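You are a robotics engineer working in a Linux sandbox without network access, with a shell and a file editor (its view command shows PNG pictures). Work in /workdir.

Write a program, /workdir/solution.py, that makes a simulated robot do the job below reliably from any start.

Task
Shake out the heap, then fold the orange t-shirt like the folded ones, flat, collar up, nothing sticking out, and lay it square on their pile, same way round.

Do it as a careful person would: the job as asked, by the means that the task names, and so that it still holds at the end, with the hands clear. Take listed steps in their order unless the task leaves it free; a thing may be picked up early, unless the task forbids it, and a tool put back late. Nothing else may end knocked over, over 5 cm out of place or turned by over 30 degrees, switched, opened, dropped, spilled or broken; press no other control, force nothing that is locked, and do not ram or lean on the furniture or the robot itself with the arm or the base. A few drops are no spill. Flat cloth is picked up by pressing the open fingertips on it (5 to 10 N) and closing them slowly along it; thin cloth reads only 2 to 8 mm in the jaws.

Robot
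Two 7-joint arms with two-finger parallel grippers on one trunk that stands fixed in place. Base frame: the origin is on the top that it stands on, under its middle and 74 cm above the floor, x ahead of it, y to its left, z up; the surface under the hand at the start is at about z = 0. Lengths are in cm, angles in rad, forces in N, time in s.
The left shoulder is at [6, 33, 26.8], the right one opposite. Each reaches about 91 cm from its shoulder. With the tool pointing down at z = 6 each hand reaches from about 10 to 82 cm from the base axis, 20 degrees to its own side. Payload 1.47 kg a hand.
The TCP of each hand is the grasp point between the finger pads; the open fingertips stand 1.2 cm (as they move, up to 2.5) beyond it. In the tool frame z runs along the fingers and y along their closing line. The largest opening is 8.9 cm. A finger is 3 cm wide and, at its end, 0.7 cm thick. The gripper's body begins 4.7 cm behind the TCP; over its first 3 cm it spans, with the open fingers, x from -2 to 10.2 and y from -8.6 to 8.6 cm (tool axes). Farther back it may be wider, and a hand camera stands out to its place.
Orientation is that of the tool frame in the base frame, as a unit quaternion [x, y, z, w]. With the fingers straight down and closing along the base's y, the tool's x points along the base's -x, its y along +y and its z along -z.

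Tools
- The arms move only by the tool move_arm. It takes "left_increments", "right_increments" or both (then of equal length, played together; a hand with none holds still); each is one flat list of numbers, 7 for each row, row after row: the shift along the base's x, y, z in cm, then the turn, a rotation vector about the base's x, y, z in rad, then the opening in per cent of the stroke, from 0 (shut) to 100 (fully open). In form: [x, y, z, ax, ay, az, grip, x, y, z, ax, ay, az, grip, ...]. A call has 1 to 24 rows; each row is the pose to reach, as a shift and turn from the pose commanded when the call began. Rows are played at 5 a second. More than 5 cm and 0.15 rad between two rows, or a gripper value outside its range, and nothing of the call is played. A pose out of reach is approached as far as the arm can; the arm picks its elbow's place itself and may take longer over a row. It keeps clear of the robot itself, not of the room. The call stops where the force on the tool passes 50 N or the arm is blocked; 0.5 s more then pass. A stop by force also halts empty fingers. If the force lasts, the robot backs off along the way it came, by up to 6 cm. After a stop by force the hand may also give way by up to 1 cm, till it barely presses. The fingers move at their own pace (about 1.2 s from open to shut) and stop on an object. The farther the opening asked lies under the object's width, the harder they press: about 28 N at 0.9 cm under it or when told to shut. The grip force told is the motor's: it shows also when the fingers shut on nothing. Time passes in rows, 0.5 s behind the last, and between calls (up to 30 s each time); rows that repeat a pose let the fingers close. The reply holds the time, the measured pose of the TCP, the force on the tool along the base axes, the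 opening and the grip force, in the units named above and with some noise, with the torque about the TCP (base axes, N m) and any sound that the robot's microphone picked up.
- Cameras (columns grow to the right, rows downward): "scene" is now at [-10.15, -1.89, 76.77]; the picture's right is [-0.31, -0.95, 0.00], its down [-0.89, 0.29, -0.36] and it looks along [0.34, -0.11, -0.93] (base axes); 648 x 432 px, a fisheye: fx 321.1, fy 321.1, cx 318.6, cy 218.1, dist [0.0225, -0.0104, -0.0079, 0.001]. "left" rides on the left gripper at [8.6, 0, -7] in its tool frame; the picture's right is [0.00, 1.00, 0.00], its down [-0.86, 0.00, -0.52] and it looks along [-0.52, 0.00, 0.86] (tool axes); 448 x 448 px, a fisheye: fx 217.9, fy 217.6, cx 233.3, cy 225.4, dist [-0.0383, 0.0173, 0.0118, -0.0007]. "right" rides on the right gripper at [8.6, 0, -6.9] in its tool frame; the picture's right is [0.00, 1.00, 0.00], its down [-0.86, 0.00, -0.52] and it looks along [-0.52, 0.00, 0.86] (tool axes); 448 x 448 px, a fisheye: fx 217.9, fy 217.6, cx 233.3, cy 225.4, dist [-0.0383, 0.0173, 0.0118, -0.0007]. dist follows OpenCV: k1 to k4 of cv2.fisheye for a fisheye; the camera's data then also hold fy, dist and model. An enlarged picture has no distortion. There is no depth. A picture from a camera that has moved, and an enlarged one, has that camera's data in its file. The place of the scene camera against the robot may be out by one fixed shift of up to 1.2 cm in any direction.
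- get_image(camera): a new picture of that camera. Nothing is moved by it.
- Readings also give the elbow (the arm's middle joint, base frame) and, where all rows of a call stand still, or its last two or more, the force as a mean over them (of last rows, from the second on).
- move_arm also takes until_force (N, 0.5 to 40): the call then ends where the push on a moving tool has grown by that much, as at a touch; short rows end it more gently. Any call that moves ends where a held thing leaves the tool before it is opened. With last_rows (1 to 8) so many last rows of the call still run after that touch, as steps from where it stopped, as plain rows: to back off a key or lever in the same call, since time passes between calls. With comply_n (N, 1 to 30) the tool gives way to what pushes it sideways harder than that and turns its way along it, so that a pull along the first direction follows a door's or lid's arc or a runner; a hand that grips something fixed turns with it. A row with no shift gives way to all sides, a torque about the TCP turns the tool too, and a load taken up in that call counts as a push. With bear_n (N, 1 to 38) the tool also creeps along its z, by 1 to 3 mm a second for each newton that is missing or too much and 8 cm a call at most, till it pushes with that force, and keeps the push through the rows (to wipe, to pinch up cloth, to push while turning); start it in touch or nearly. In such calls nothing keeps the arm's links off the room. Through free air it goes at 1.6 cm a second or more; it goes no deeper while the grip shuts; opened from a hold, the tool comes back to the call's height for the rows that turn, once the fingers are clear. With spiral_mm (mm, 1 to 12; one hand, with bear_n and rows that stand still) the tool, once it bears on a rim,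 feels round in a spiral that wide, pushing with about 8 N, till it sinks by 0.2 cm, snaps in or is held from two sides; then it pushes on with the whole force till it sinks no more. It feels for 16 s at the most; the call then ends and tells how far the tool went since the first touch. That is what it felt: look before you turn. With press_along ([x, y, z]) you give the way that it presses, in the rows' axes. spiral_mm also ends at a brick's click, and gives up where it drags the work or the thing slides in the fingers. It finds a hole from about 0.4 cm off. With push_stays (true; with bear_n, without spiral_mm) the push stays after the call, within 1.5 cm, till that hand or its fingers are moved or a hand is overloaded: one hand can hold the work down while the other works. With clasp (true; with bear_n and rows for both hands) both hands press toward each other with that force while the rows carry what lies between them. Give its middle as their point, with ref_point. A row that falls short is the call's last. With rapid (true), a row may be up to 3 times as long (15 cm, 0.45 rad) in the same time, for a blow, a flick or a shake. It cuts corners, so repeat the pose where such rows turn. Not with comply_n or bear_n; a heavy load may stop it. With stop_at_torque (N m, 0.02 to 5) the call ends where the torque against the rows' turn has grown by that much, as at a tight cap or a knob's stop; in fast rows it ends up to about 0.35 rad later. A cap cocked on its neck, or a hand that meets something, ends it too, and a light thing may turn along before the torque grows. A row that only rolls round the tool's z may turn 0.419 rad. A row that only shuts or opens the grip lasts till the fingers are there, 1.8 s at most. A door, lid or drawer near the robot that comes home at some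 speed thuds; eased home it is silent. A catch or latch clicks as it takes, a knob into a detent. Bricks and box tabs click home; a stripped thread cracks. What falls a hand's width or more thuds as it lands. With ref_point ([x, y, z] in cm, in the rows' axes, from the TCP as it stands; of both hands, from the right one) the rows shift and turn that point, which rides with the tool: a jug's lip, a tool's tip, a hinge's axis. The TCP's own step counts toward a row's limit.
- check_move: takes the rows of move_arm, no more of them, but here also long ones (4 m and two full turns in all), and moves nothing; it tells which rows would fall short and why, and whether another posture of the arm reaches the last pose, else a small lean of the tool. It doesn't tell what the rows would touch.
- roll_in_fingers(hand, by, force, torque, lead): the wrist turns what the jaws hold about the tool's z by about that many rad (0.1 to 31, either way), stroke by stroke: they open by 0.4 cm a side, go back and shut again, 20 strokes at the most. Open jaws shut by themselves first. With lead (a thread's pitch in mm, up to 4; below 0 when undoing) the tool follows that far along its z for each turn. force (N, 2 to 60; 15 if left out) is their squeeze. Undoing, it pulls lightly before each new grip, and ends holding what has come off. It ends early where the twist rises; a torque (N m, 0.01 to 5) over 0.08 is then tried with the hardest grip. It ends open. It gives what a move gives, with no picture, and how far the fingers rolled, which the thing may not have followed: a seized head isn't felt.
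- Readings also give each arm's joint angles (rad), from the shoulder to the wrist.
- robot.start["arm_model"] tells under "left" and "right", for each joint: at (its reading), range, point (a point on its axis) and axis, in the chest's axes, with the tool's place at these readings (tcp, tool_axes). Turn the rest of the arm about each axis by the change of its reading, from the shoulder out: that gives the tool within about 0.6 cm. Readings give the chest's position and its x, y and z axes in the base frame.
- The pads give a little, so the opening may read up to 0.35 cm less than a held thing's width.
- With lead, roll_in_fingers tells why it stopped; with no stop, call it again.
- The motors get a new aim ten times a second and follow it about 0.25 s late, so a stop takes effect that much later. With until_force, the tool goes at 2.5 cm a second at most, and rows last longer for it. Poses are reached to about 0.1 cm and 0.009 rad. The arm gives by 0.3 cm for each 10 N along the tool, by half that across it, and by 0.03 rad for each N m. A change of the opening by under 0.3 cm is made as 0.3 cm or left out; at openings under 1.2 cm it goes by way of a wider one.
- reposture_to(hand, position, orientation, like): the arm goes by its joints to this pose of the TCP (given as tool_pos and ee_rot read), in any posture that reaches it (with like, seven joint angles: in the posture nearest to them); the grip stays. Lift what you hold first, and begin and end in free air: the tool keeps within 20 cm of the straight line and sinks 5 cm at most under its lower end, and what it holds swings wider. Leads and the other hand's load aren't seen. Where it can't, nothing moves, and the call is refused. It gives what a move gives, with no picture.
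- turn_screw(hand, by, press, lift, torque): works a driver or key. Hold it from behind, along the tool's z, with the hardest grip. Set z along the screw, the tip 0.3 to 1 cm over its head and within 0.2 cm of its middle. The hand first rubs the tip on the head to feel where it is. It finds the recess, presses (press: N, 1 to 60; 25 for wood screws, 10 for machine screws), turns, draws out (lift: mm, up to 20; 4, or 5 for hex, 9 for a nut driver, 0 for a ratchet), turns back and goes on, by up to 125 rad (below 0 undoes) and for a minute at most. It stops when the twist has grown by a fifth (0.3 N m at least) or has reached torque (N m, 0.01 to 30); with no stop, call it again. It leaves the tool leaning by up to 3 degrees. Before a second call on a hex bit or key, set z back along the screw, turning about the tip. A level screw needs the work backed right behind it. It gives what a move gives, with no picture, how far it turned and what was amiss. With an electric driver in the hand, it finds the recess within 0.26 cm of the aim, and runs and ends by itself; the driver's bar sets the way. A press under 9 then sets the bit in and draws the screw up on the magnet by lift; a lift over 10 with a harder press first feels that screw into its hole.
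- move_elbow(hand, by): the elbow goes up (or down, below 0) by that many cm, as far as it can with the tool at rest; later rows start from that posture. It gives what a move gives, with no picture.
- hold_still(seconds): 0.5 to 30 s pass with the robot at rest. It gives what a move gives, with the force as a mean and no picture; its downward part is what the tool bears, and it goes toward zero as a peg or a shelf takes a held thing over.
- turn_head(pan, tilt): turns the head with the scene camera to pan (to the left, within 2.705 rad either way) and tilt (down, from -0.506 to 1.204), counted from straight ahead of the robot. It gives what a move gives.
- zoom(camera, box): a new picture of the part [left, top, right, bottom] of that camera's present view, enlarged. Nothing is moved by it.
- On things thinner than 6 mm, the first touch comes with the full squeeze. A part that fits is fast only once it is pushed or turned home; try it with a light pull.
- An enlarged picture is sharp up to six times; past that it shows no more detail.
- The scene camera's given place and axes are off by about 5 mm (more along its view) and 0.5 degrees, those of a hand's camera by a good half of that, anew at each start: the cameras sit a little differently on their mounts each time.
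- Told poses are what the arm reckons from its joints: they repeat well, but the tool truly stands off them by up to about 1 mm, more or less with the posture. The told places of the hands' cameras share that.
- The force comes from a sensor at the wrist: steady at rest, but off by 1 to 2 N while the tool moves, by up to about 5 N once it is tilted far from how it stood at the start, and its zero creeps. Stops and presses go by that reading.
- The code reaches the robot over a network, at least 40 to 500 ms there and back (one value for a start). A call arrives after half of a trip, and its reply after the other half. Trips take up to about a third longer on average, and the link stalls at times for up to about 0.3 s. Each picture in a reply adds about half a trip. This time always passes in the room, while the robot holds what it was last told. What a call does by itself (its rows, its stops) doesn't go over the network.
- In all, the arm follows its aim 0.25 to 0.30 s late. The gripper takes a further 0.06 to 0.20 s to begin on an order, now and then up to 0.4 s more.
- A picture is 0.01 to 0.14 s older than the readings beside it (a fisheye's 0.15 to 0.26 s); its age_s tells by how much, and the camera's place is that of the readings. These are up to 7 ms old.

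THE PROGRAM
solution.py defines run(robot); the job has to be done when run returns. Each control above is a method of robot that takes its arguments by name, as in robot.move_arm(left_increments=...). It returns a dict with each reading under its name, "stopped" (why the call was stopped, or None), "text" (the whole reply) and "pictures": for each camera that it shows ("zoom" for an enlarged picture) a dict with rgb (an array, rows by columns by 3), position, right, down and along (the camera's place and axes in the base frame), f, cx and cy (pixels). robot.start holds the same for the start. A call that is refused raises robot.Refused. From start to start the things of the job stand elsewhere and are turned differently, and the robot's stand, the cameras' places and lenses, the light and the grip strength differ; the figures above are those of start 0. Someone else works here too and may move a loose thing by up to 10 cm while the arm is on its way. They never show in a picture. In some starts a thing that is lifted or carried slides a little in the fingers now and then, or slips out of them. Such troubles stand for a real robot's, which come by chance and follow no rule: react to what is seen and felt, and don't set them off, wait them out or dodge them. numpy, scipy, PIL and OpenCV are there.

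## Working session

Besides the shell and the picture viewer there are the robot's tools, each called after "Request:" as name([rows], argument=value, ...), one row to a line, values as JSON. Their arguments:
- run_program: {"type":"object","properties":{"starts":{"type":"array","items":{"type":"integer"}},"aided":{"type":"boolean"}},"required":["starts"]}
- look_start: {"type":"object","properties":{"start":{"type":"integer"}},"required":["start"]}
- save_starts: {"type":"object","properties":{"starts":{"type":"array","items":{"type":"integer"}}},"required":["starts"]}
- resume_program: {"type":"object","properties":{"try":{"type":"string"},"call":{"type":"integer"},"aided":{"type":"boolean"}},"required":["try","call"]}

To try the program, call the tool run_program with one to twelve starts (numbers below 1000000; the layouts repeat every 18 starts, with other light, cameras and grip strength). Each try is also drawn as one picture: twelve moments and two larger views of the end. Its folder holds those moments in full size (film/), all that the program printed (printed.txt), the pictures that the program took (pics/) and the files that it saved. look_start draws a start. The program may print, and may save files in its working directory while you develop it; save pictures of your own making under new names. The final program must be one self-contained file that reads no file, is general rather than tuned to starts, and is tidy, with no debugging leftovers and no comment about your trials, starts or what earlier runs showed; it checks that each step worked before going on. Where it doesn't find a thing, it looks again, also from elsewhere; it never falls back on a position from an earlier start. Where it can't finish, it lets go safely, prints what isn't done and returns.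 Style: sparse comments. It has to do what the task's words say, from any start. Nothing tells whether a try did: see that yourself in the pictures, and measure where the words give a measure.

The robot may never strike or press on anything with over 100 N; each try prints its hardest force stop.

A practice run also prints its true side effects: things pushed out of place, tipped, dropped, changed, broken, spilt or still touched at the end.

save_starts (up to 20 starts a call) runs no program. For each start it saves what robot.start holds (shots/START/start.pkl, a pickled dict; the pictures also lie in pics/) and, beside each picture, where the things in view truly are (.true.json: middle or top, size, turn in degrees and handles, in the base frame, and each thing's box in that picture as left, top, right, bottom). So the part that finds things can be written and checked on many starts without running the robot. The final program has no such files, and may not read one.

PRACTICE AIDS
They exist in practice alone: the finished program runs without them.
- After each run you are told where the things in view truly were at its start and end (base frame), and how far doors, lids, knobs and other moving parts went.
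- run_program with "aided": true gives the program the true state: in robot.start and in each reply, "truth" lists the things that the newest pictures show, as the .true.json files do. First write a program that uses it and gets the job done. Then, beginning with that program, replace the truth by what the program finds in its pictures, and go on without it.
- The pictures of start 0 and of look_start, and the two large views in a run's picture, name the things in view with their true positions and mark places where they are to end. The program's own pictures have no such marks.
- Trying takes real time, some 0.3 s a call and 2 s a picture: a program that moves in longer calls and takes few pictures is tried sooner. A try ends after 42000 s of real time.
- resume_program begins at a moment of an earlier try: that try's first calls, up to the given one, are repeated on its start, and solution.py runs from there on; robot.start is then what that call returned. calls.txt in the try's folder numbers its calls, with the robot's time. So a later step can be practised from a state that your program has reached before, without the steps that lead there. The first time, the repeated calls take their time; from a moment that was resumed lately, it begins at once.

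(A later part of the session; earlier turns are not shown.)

View /workdir/pics/m1.png

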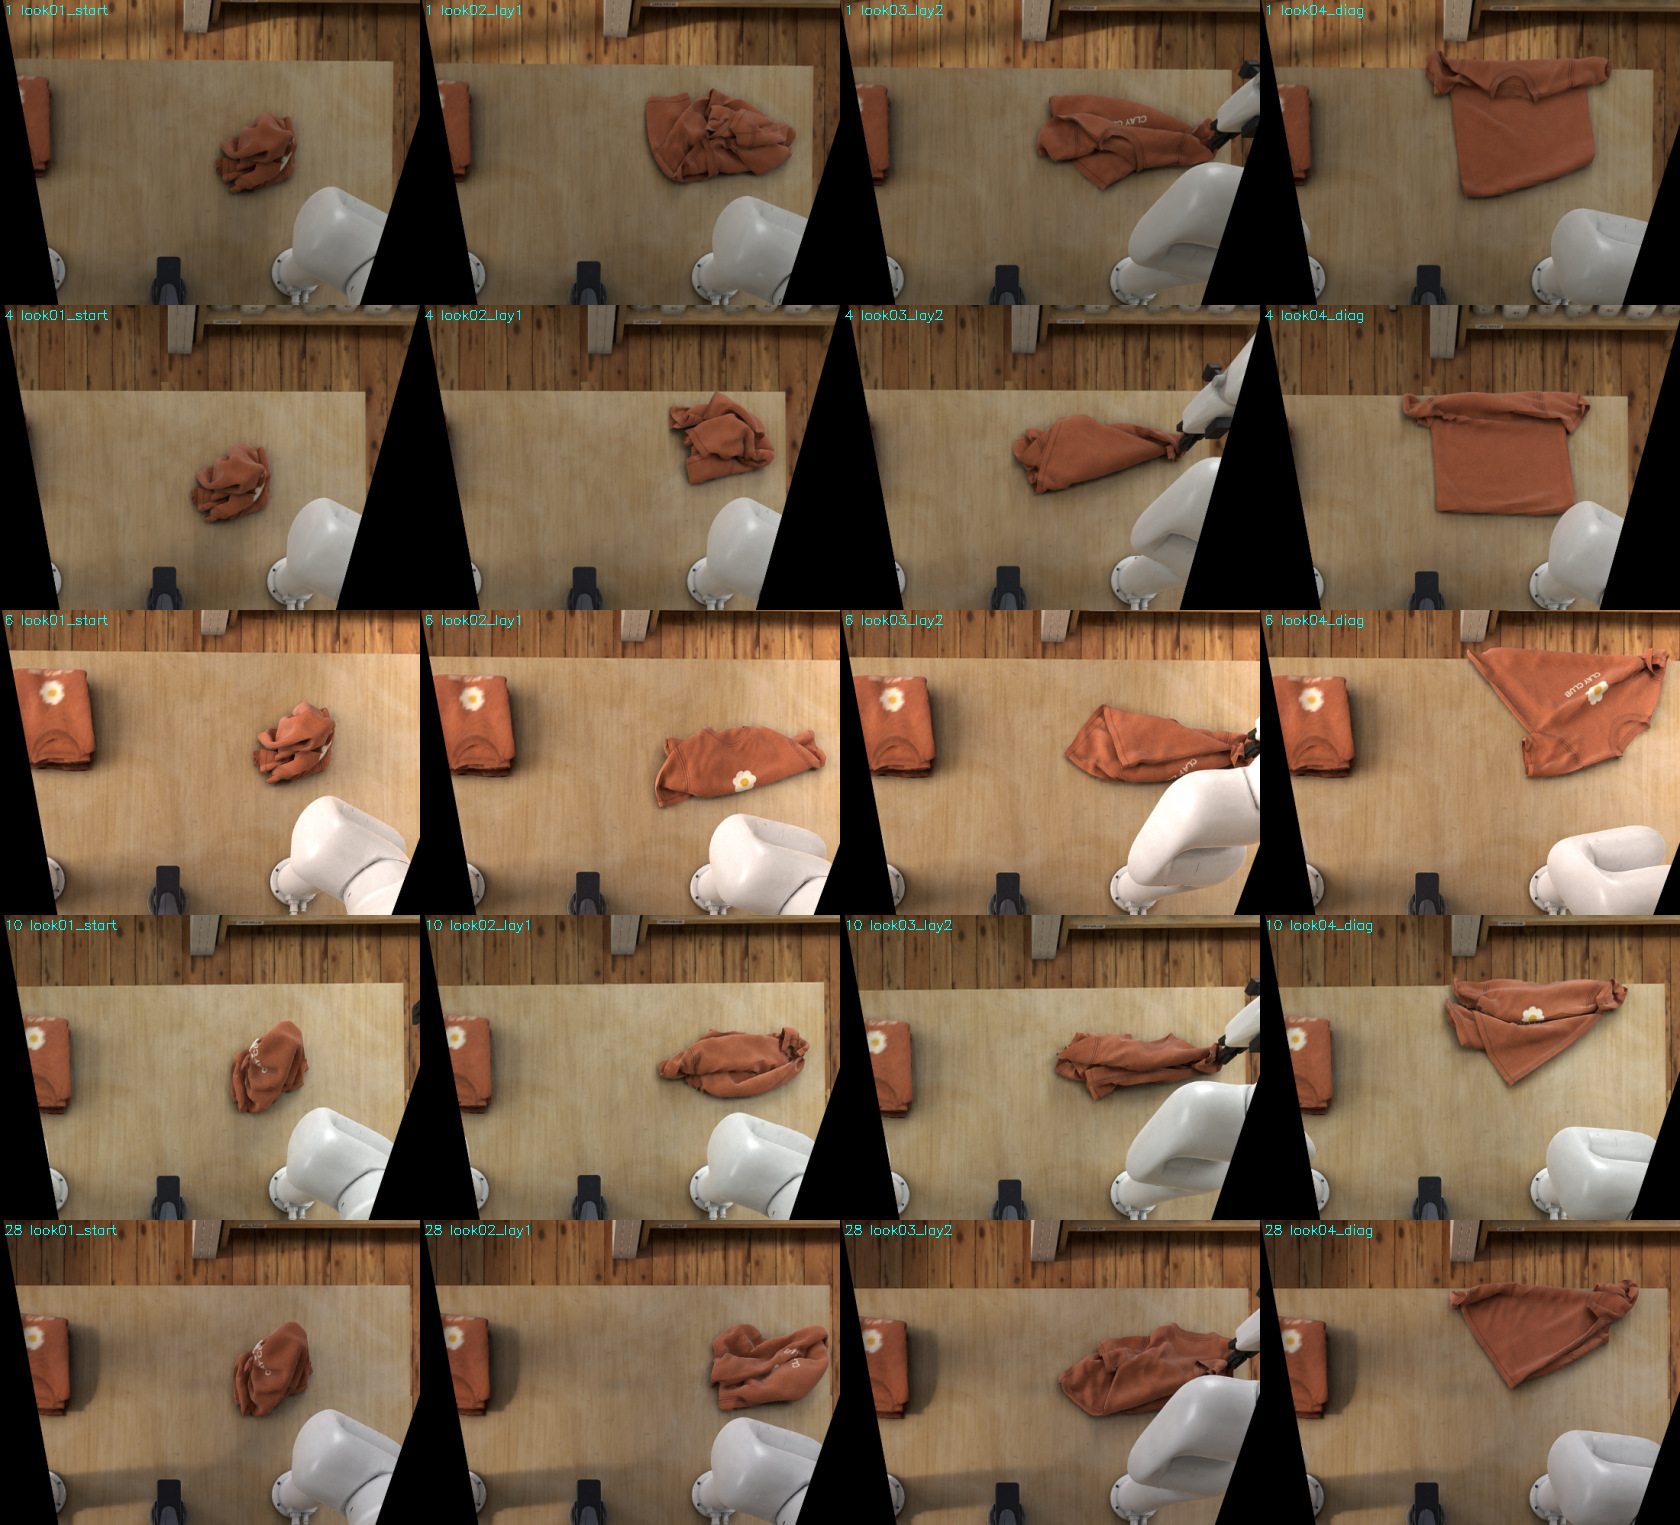

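```bash
cd /workdir; python3 - <<'E'
import glob,cv2,numpy as np,os
rows=[]
for s in (13,12,15,5,9):
    fs=sorted(glob.glob(f'runs/007_start{s}/pics/*.png'))[-6:]
    r=[]
    for f in fs:
        im=cv2.imread(f); im=cv2.resize(im,(300,300)); cv2.putText(im,f'{s} {os.path.basename(f)[:-4]}',(4,14),0,0.45,(255,255,0),1); r.append(im)
    rows.append(np.hstack(r))
cv2.imwrite('pics/m2.png',np.vstack(rows))
E
cat runs/007_start13/log.txt | cut -c1-260
```

```text
#1 reposture:reposture_to t=3.3 (+3.3, real 15/15) | l [29.0, 46.0, 30.5] F[0, 0, 0] o8.89 g0 j3=-0.0 | r [42.3, -18.6, 23.6] F[0, 0, 0] o8.89 g0 j3=-0.9 
#2 reposture:reposture_to t=6.2 (+2.9, real 13/28) | l [29.0, 46.0, 30.5] F[0, 0, 0] o8.89 g0 j3=-0.0 | r [29.0, -46.0, 30.5] F[0, 0, 0] o8.89 g0 j3=-0.0 
#3 begin:turn_head t=7.5 (+1.3, real 7/35) | l [29.0, 46.0, 30.5] F[0, 0, 0] o8.89 g0 j3=-0.0 | r [29.0, -46.0, 30.5] F[0, 0, 0] o8.89 g0 j3=-0.0 
#4 begin:get_image t=7.5 (+0.0, real 3/38) 
table 66.45505034602442 66.53402124592962 -58.222451651516856
#5 look:zoom t=7.5 (+0.0, real 4/42) 
look start 1962 {'top_z': 0.7, 'own_corners': [[62.8, 12.0, 0.2], [60.6, -24.5, 0.3], [21.4, -31.3, 0.3], [24.8, 23.5, 0.3]], 'lies_open': 1.0, 'neck': [13.4, -3.3, 0.2]}
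fit [62.07430931 -5.94524447] 3.09003559947967 0.17090656984261599
lean {'left': array([-2.86072367e-17, -5.54373896e-16,  0.00000000e+00]), 'right': array([-2.86072367e-17, -5.54373896e-16,  0.00000000e+00])}
#6 approach:move_arm t=10.5 (+3.0, real 12/54) | l [30.2, 20.6, 12.5] F[0, 0, 0] o4.45 g0 j3=0.6 | r [59.0, 12.3, 12.5] F[0, 0, 0] o4.45 g0 j3=0.6 
#7 hand_view:get_image t=10.5 (+0.0, real 2/56) 
offset left [0. 0.] 0.96
#8 hand_view:get_image t=10.5 (+0.0, real 3/59) 
offset right [-0.6 -0.4] 0.98
#9 approach:move_arm t=12.3 (+1.8, real 15/75) | l [30.3, 20.6, 3.3] F[0, 0, 0] o4.45 g0 j3=0.8 | r [58.5, 11.7, 3.4] F[0, 0, 1] o4.45 g0 j3=0.6 
#10 pinch:move_arm t=14.9 (+2.6, real 181/256) | l [30.5, 20.4, 2.7] F[1, -2, 5] o0.23 g28 j3=0.8 | r [58.6, 11.7, 2.6] F[0, -2, 6] o0.39 g28 j3=0.5 
#11 snap:get_image t=14.9 (+0.0, real 7/263) 
#12 turn_over:move_arm t=18.5 (+3.6, real 319/582) | l [29.2, -1.6, 3.3] F[0, 1, 2] o0.23 g28 j3=1.0 | r [57.9, 3.4, 3.2] F[0, 1, 4] o0.35 g28 j3=0.5 
#13 snap:get_image t=18.5 (+0.0, real 12/594) 
#14 turn_over:move_arm t=22.1 (+3.6, real 223/817) | l [29.0, -5.5, 7.2] F[0, 0, 0] o4.45 g0 j3=1.0 | r [57.6, -0.7, 6.9] F[0, 0, 0] o4.37 g0 j3=0.6 
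#15 park:move_arm t=24.7 (+2.6, real 11/828) | l [29.0, 46.0, 30.5] F[0, 0, 0] o4.45 g0 j3=-0.1 | r [29.1, -46.0, 30.5] F[0, 0, 0] o4.37 g0 j3=0.0 
#16 look:zoom t=24.7 (+0.0, real 2/831) 
look side 1462 {'top_z': 2.2, 'own_corners': [[61.8, 0.5, 1.8], [60.6, -20.4, 0.2], [21.7, -27.0, 0.2], [24.8, -5.5, 1.7]], 'lies_open': 0.79, 'neck': [13.9, 1.1, 0.2]}
fit [62.06129517 -2.12535373] 3.0805917979020325 0.23835046574909657 [(2, np.float64(-18.2), np.float64(9.5)), (15, np.float64(-18.3), np.float64(9.8)), (30, np.float64(-24.0), np.float64(9.9)), (45, np.float64(-19.0), np.float64(9.9))]
lean {'right': array([-3.38412803e-17, -5.54079018e-16,  0.00000000e+00]), 'left': array([-0.01219261, -0.199628  ,  0.        ])}
#17 approach:move_arm t=27.4 (+2.7, real 9/840) | l [56.4, -19.9, 12.4] F[0, 0, 0] o4.45 g0 j3=0.6 | r [27.4, -24.9, 12.5] F[0, 0, 0] o4.37 g0 j3=0.6 
#18 hand_view:get_image t=27.4 (+0.0, real 3/843) 
offset right [-0.2  0.2] 0.96
#19 hand_view:get_image t=27.4 (+0.0, real 2/846) 
offset left [-0.2  0.2] 0.95
#20 approach:move_arm t=29.6 (+2.2, real 12/858) | l [56.3, -19.5, 3.5] F[0, 0, 0] o4.45 g0 j3=0.5 | r [27.4, -24.7, 3.4] F[0, 0, 0] o4.37 g0 j3=0.7 
#21 pinch:move_arm t=32.2 (+2.6, real 111/970) | l [56.7, -19.6, 2.9] F[-1, 1, 7] o0.35 g28 j3=0.5 | r [27.6, -24.6, 2.7] F[-1, 2, 8] o0.27 g28 j3=0.7 
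#22 snap:get_image t=32.2 (+0.0, real 6/975) 
#23 turn_over:move_arm t=35.6 (+3.4, real 299/1275) | l [57.2, -8.6, 3.3] F[0, -1, 3] o0.35 g28 j3=0.5 | r [28.9, 0.2, 3.2] F[0, -1, 4] o0.27 g28 j3=1.0 
#24 snap:get_image t=35.6 (+0.0, real 10/1285) 
#25 turn_over:move_arm t=37.9 (+2.3, real 122/1407) | l [57.5, -4.4, 7.0] F[0, 0, 0] o4.41 g0 j3=0.6 | r [29.1, 4.1, 7.2] F[0, 0, 0] o4.49 g0 j3=1.0 
#26 park:move_arm t=40.5 (+2.6, real 14/1422) | l [29.0, 46.0, 30.5] F[0, 0, 0] o4.41 g0 j3=-0.0 | r [29.0, -46.0, 30.4] F[0, 0, 0] o4.49 g0 j3=-0.1 
#27 look:zoom t=40.5 (+0.0, real 3/1424) 
look side 987 {'top_z': 2.5, 'own_corners': [[61.9, 0.5, 1.8], [61.4, -5.7, 1.7], [25.2, 6.1, 2.1], [25.6, -4.6, 1.5]], 'lies_open': 0.53, 'neck': [14.3, 0.5, 0.2]}
fit [62.4412847  -2.46769621] 3.07605042300538 0.27494087338521117 [(2, np.float64(-9.7), np.float64(10.0)), (15, np.float64(-10.1), np.float64(10.1)), (30, np.float64(-10.1), np.float64(10.1)), (45, np.float64(-10.1), np.float64(9.9))]
lean {'left': array([ 5.53919619e-16, -3.63572032e-17,  0.00000000e+00]), 'right': array([-5.53919619e-16,  3.63572032e-17,  0.00000000e+00])}
#28 approach:move_arm t=42.6 (+2.1, real 8/1433) | l [15.8, 8.7, 12.5] F[0, 0, 0] o4.41 g0 j3=1.1 | r [14.5, -7.4, 12.5] F[0, 0, 0] o4.49 g0 j3=1.1 
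#29 hand_view:get_image t=42.6 (+0.0, real 2/1435) 
offset left [ 0.6 -0.2] 0.97
#30 hand_view:get_image t=42.6 (+0.0, real 3/1437) 
offset right [0.4 0.6] 0.96
#31 approach:move_arm t=46.1 (+3.5, real 22/1460) | l [16.3, 8.3, 4.2] F[0, 0, 0] o4.41 g0 j3=1.2 | r [15.1, -6.7, 4.1] F[0, 0, 0] o4.49 g0 j3=1.3 
#32 pinch:move_arm t=49.5 (+3.4, real 191/1651) | l [16.4, 8.1, 2.9] F[1, 1, 7] o0.23 g26 j3=1.3 | r [15.4, -6.0, 2.9] F[0, -2, 7] o0.23 g28 j3=1.4 
#33 snap:get_image t=49.5 (+0.0, real 14/1664) 
#34 turn_over:move_arm t=54.1 (+4.6, real 349/2014) | l [57.4, 5.6, 4.2] F[0, 0, 2] o0.23 g26 j3=0.7 | r [56.2, -9.4, 3.9] F[0, 0, 1] o0.23 g28 j3=0.7 
#35 snap:get_image t=54.1 (+0.0, real 14/2028) 
#36 turn_over:move_arm t=56.4 (+2.3, real 212/2239) | l [61.3, 5.4, 8.2] F[0, 0, 0] o4.49 g0 j3=0.7 | r [60.2, -9.7, 7.9] F[0, 0, 0] o4.41 g0 j3=0.7 
#37 park:move_arm t=59.4 (+3.0, real 96/2335) | l [29.0, 46.0, 30.4] F[0, 0, 0] o4.49 g0 j3=0.0 | r [29.0, -45.9, 30.5] F[0, 0, 0] o4.41 g0 j3=-0.0 
#38 look:zoom t=59.4 (+0.0, real 3/2339) 
look half 492 {'top_z': 3.4, 'own_corners': [[60.0, 1.2, 1.7], [59.2, -6.1, 1.2], [48.0, -5.6, 1.0], [48.5, -6.2, 1.8]], 'lies_open': 0.27, 'neck': [59.1, -2.2, 0.7]}
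box [49.74163818 -0.80373535] 20.93603973388672 25.414505004882812 -0.11168285610578095
lean {'left': array([-5.51653139e-16,  6.18676386e-17,  0.00000000e+00])}
#39 approach:move_arm t=62.8 (+3.4, real 11/2350) | l [59.6, -1.9, 12.5] F[0, 0, 0] o5.38 g0 j3=0.5 | r [29.0, -46.0, 30.5] F[0, 0, 0] o4.41 g0 j3=-0.0 
#40 hand_view:get_image t=62.8 (+0.0, real 2/2352) 
offset left [-1.  -0.2] 0.83
#41 approach:move_arm t=64.3 (+1.5, real 18/2370) | l [58.6, -2.2, 5.1] F[0, 0, 0] o5.38 g0 j3=0.5 | r [29.0, -46.0, 30.5] F[0, 0, 0] o4.41 g0 j3=-0.0 
#42 pinch:move_arm t=71.7 (+7.4, real 587/2957) | l [58.6, -2.3, 2.7] F[-1, 0, 7] o0.35 g6 j3=0.5 | r [29.0, -46.0, 30.5] F[0, 0, 0] o4.41 g0 j3=-0.0 
#43 flat:move_arm t=73.9 (+2.2, real 155/3112) | l [44.6, -0.5, 28.2] F[0, 0, -1] o0.31 g5 j3=0.7 | r [29.0, -46.0, 30.5] F[0, 0, 0] o4.41 g0 j3=-0.0 
#44 snap:get_image t=73.9 (+0.0, real 5/3117) 
#45 flat:zoom t=73.9 (+0.0, real 9/3126) 
#46 flat:move_arm t=78.5 (+4.6, real 137/3263) | l [50.3, 27.9, 29.2] F[0, 0, 0] o0.31 g5 j3=0.3 | r [29.0, -46.0, 30.5] F[-1, 0, 0] o4.41 g0 j3=-0.0 
#47 flat:move_arm t=82.5 (+4.0, real 181/3444) | l [38.4, 40.8, 8.0] F[1, 0, 2] o0.35 g5 j3=0.2 | r [29.0, -46.0, 30.5] F[-1, 0, 0] o4.41 g0 j3=-0.0 
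#48 snap:get_image t=82.5 (+0.0, real 6/3450) 
#49 flat:move_arm t=84.8 (+2.3, real 200/3650) | l [38.4, 40.8, 14.0] F[0, 0, 0] o5.3 g0 j3=0.2 | r [29.0, -46.0, 30.5] F[-1, 0, 0] o4.41 g0 j3=-0.0 
#50 park:move_arm t=86.4 (+1.6, real 69/3719) | l [29.0, 45.9, 30.4] F[0, 0, 0] o4.41 g0 j3=-0.2 | r [29.1, -46.0, 30.6] F[0, 0, 0] o4.41 g0 j3=-0.0 
#51 flat:zoom t=86.4 (+0.0, real 3/3722) 
```

View /workdir/pics/m2.png

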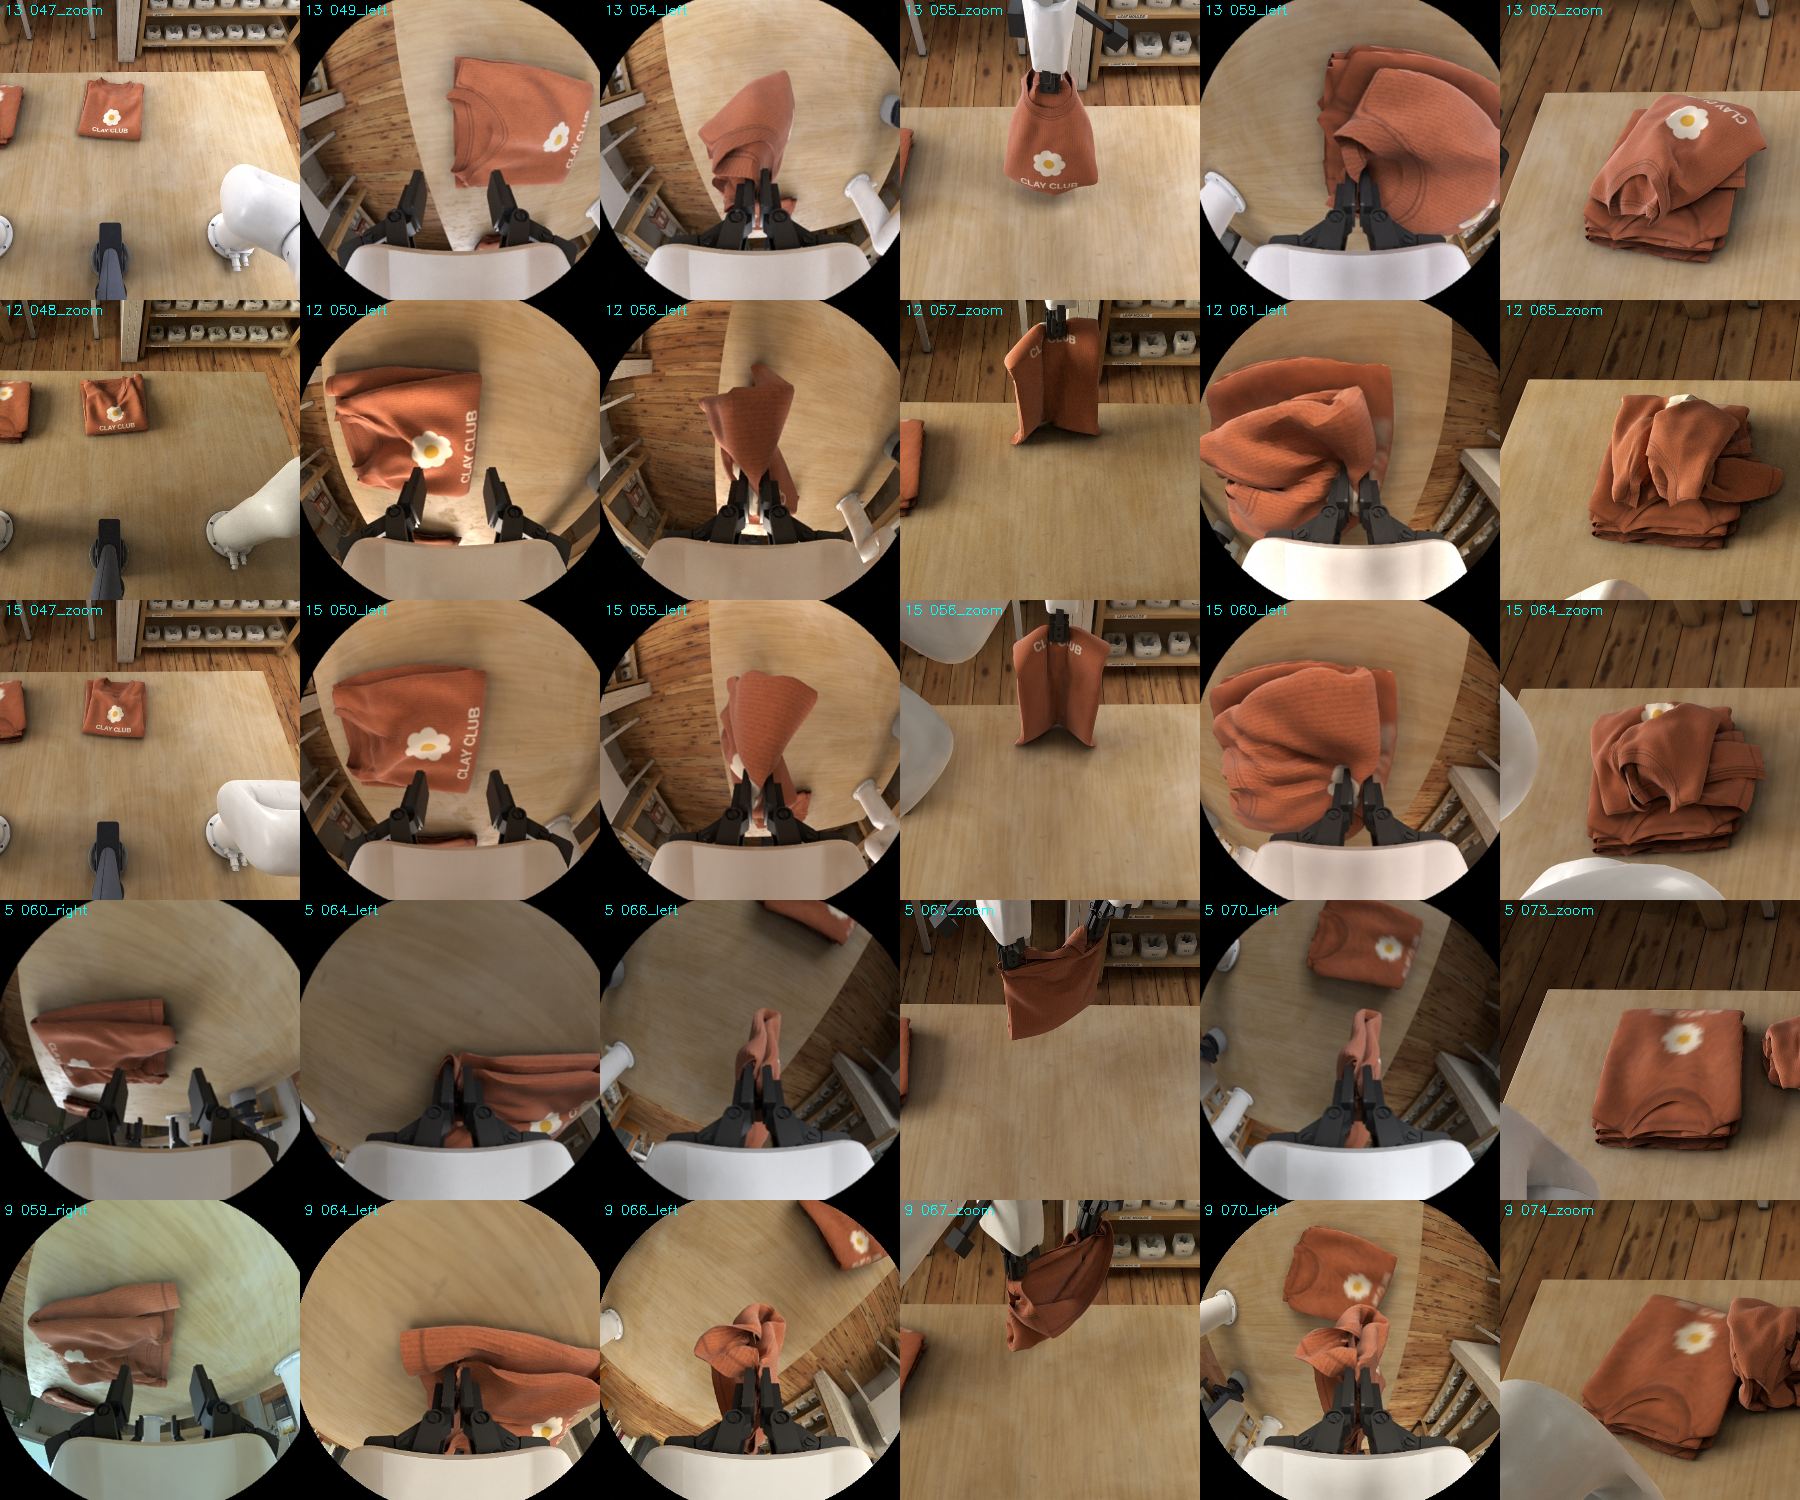

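```bash
cd /workdir; for s in 3 2; do grep -A14 "look side" runs/007_start$s/log.txt | tail -15 | cut -c1-250; echo; done; python3 - <<'E'
import json,glob,numpy as np
for k in range(18):
    t=json.load(open(glob.glob(f'shots/{k}/pics/*scene.true.json')[0]))
    t=t if isinstance(t,list) else t.get('things',t)
    p=[x for x in t if 'pile' in str(x.get('name','')) or 'folded' in str(x.get('name',''))]
    print(k,[(x['name'][:20],x.get('centre'),x.get('yaw')) for x in t][:4])
E
python3 - <<'E'
import glob,cv2,numpy as np,os
rows=[]
for s in (3,2,13,5):
    fs=sorted(glob.glob(f'/workdir/runs/007_start{s}/pics/*.png'))
    z=[i for i,f in enumerate(fs) if 'zoom' in f]
    fs=fs[z[2]:z[3]+1]
    r=[]
    for f in fs:
        im=cv2.imread(f); im=cv2.resize(im,(300,300)); cv2.putText(im,f'{s} {os.path.basename(f)[:-4]}',(4,14),0,0.45,(255,255,0),1); r.append(im)
    rows.append(np.hstack(r))
cv2.imwrite('/workdir/pics/m2.png',np.vstack(rows))
E
```

```text
look side 996 {'top_z': 3.3, 'own_corners': [[63.7, 4.4, 2.7], [62.6, -8.5, 2.6], [26.2, -6.9, 1.2], [26.0, 4.2, 1.1]], 'lies_open': 0.54, 'neck': [16.1, -1.9, 0.2]}
fit [64.45059123 -0.20092078] 3.183861415555247 0.2818336890569417 [(2, np.float64(-8.6), np.float64(9.9)), (15, np.float64(-10.0), np.float64(10.3)), (30, np.float64(-10.2), np.float64(10.1)), (45, np.float64(-10.5), np.float64(10.3))]
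lean {'left': array([5.54615691e-16, 2.34568900e-17, 0.00000000e+00]), 'right': array([-5.54615691e-16, -2.34568900e-17,  0.00000000e+00])}
#28 approach:move_arm t=45.6 (+2.1, real 7/1318) | l [16.8, 5.8, 12.5] F[0, 0, 1] o4.45 g0 j3=1.2 | r [17.4, -10.2, 12.4] F[0, 0, 0] o4.49 g0 j3=1.1 
#29 hand_view:get_image t=45.6 (+0.0, real 3/1321) 
offset left [ 0.  -0.4] 0.95
#30 hand_view:get_image t=45.6 (+0.0, real 2/1323) 
offset right [0.2 0. ] 0.97
#31 approach:move_arm t=49.1 (+3.5, real 49/1372) | l [16.6, 5.2, 4.2] F[0, 0, 0] o4.45 g0 j3=1.5 | r [17.6, -10.2, 4.2] F[0, 0, 0] o4.49 g0 j3=1.0 
#32 pinch:move_arm t=53.3 (+4.2, real 215/1588) | l [16.7, 5.2, 2.8] F[2, 0, 7] o0.0 g23 j3=1.5 | r [17.7, -10.0, 2.9] F[2, 0, 7] o0.24 g28 j3=1.1 
#33 snap:get_image t=53.3 (+0.0, real 9/1596) 
#34 turn_over:move_arm t=59.5 (+6.2, real 466/2063) | l [57.7, 7.0, 4.1] F[0, 0, 0] o0.0 g22 j3=0.6 | r [58.8, -8.4, 4.2] F[0, 0, 1] o0.24 g28 j3=0.5 
#35 snap:get_image t=59.5 (+0.0, real 11/2073) 
#36 turn_over:move_arm t=61.7 (+2.2, real 181/2255) | l [57.7, 6.9, 8.2] F[0, 0, 0] o4.39 g0 j3=0.6 | r [58.8, -8.4, 8.3] F[0, 0, 0] o4.39 g0 j3=0.6 
#37 park:move_arm t=64.6 (+2.9, real 27/2282) | l [29.2, 46.1, 30.5] F[0, 0, 0] o4.39 g0 j3=-0.2 | r [29.1, -46.0, 30.4] F[0, 0, 0] o4.39 g0 j3=-0.1 

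look side 1011 {'top_z': 3.3, 'own_corners': [[63.9, -1.9, 1.6], [63.8, -7.7, 1.7], [26.4, -2.9, 3.3], [26.6, -7.0, 1.4]], 'lies_open': 0.54, 'neck': [16.5, -2.2, 0.2]}
fit [64.74141608 -4.48774975] 3.0831204084858888 0.17953198245482968 [(2, np.float64(-10.1), np.float64(10.0)), (15, np.float64(-10.2), np.float64(10.3)), (30, np.float64(-10.1), np.float64(10.1)), (45, np.float64(-10.4), np.float64(10.5))]
lean {'left': array([-0.11979492,  0.00701267, -0.        ]), 'right': array([ 0.11979492, -0.00701267, -0.        ])}
#28 approach:move_arm t=58.4 (+2.7, real 7/1780) | l [63.3, 3.9, 12.3] F[0, 0, 0] o4.44 g0 j3=0.4 | r [62.4, -12.6, 12.3] F[0, 0, 0] o4.44 g0 j3=0.5 
#29 hand_view:get_image t=58.4 (+0.0, real 3/1783) 
offset left [ 4.8 -1.2] 0.98
#30 hand_view:get_image t=58.4 (+0.0, real 3/1786) 
offset right [0.8 0. ] 0.98
#31 approach:move_arm t=60.9 (+2.5, real 23/1810) | l [68.4, 2.8, 4.6] F[0, 0, 1] o4.44 g0 j3=0.4 | r [63.4, -12.7, 4.4] F[0, 0, 0] o4.44 g0 j3=0.4 
#32 pinch:move_arm t=64.1 (+3.2, real 217/2027) | l [68.3, 2.4, 1.8] F[0, 0, 0] o0.0 g19 j3=0.3 | r [63.5, -12.3, 3.0] F[-2, 0, 7] o0.41 g23 j3=0.4 
#33 snap:get_image t=64.1 (+0.0, real 37/2064) 
#34 turn_over:move_arm t=69.2 (+5.1, real 408/2472) | l [27.1, 4.8, 3.4] F[0, 0, 0] o0.0 g19 j3=0.7 | r [22.2, -10.2, 4.2] F[1, 0, 2] o0.36 g23 j3=0.8 
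#35 snap:get_image t=69.2 (+0.0, real 32/2504) 
#36 turn_over:move_arm t=72.4 (+3.2, real 229/2734) | l [27.1, 4.8, 7.4] F[0, 0, 0] o4.39 g0 j3=0.7 | r [22.2, -10.1, 8.2] F[0, 0, 0] o4.37 g0 j3=0.7 
#37 park:move_arm t=74.5 (+2.1, real 8/2742) | l [29.0, 46.0, 30.5] F[0, 0, 0] o4.39 g0 j3=-0.5 | r [29.0, -46.0, 30.4] F[0, 0, 0] o4.37 g0 j3=-0.5 

0 [('orange t-shirt', [31.7, -3.8, 0.2], None), ('folded orange t-shir', [45.2, 37.6, 3.1], 78.0), ('folded orange t-shir', [44.5, 39.0, 1.0], 75.0)]
1 [('orange t-shirt', [35.2, -22.9, 3.5], None), ('folded orange t-shir', [42.8, 39.5, 3.1], 87.0), ('folded orange t-shir', [42.0, 40.6, 1.0], 84.0)]
2 [('orange t-shirt', [37.4, -2.9, 0.2], None), ('folded orange t-shir', [43.9, 39.9, 3.1], 76.0), ('folded orange t-shir', [43.1, 41.2, 1.0], 74.0)]
3 [('orange t-shirt', [37.1, -2.2, 0.2], None), ('folded orange t-shir', [46.5, 38.9, 3.1], 80.0), ('folded orange t-shir', [45.7, 40.5, 1.0], 77.0)]
4 [('orange t-shirt', [30.2, -17.9, 3.5], None), ('folded orange t-shir', [37.2, 43.6, 3.1], 89.0), ('folded orange t-shir', [36.3, 44.5, 1.0], 86.0)]
5 [('orange t-shirt', [35.3, -2.4, 0.2], None), ('folded orange t-shir', [47.3, 39.7, 3.1], 93.0), ('folded orange t-shir', [46.2, 40.2, 1.0], 91.0)]
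6 [('orange t-shirt', [40.2, -32.8, 3.5], None), ('folded orange t-shir', [46.7, 29.1, 3.1], 93.0), ('folded orange t-shir', [45.6, 29.7, 1.0], 90.0)]
7 [('orange t-shirt', [36.7, -4.5, 0.2], None), ('folded orange t-shir', [45.3, 38.7, 3.1], 100.0), ('folded orange t-shir', [44.0, 38.6, 1.0], 97.0)]
8 [('orange t-shirt', [32.5, -5.9, 0.2], None), ('folded orange t-shir', [42.0, 38.6, 3.1], 90.0), ('folded orange t-shir', [41.1, 39.5, 1.0], 87.0)]
9 [('orange t-shirt', [36.0, -4.8, 0.2], None), ('folded orange t-shir', [46.0, 38.7, 3.1], 73.0), ('folded orange t-shir', [45.3, 39.8, 1.0], 71.0)]
10 [('orange t-shirt', [36.8, -26.2, 3.5], None), ('folded orange t-shir', [39.2, 34.9, 3.1], 87.0), ('folded orange t-shir', [38.3, 36.0, 1.0], 85.0)]
11 [('orange t-shirt', [37.5, -4.9, 0.2], None), ('folded orange t-shir', [47.6, 37.0, 3.1], 89.0), ('folded orange t-shir', [46.7, 37.9, 1.0], 87.0)]
12 [('orange t-shirt', [36.5, -2.5, 0.2], None), ('folded orange t-shir', [46.7, 37.0, 3.1], 89.0), ('folded orange t-shir', [45.7, 37.9, 1.0], 87.0)]
13 [('orange t-shirt', [35.8, -4.7, 0.2], None), ('folded orange t-shir', [46.6, 39.8, 3.1], 83.0), ('folded orange t-shir', [45.8, 41.3, 1.0], 80.0)]
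14 [('orange t-shirt', [34.5, -5.1, 0.2], None), ('folded orange t-shir', [44.8, 39.6, 3.1], 76.0), ('folded orange t-shir', [44.0, 40.9, 1.0], 73.0)]
15 [('orange t-shirt', [35.4, -2.7, 0.2], None), ('folded orange t-shir', [47.0, 37.6, 3.1], 98.0), ('folded orange t-shir', [45.6, 37.6, 1.0], 95.0)]
16 [('orange t-shirt', [30.7, -0.2, 0.2], None), ('folded orange t-shir', [42.9, 41.7, 3.1], 91.0), ('folded orange t-shir', [41.9, 42.4, 1.0], 89.0)]
17 [('orange t-shirt', [37.8, -8.9, 0.2], None), ('folded orange t-shir', [45.6, 33.0, 3.1], 93.0), ('folded orange t-shir', [44.5, 33.5, 1.0], 90.0)]
```

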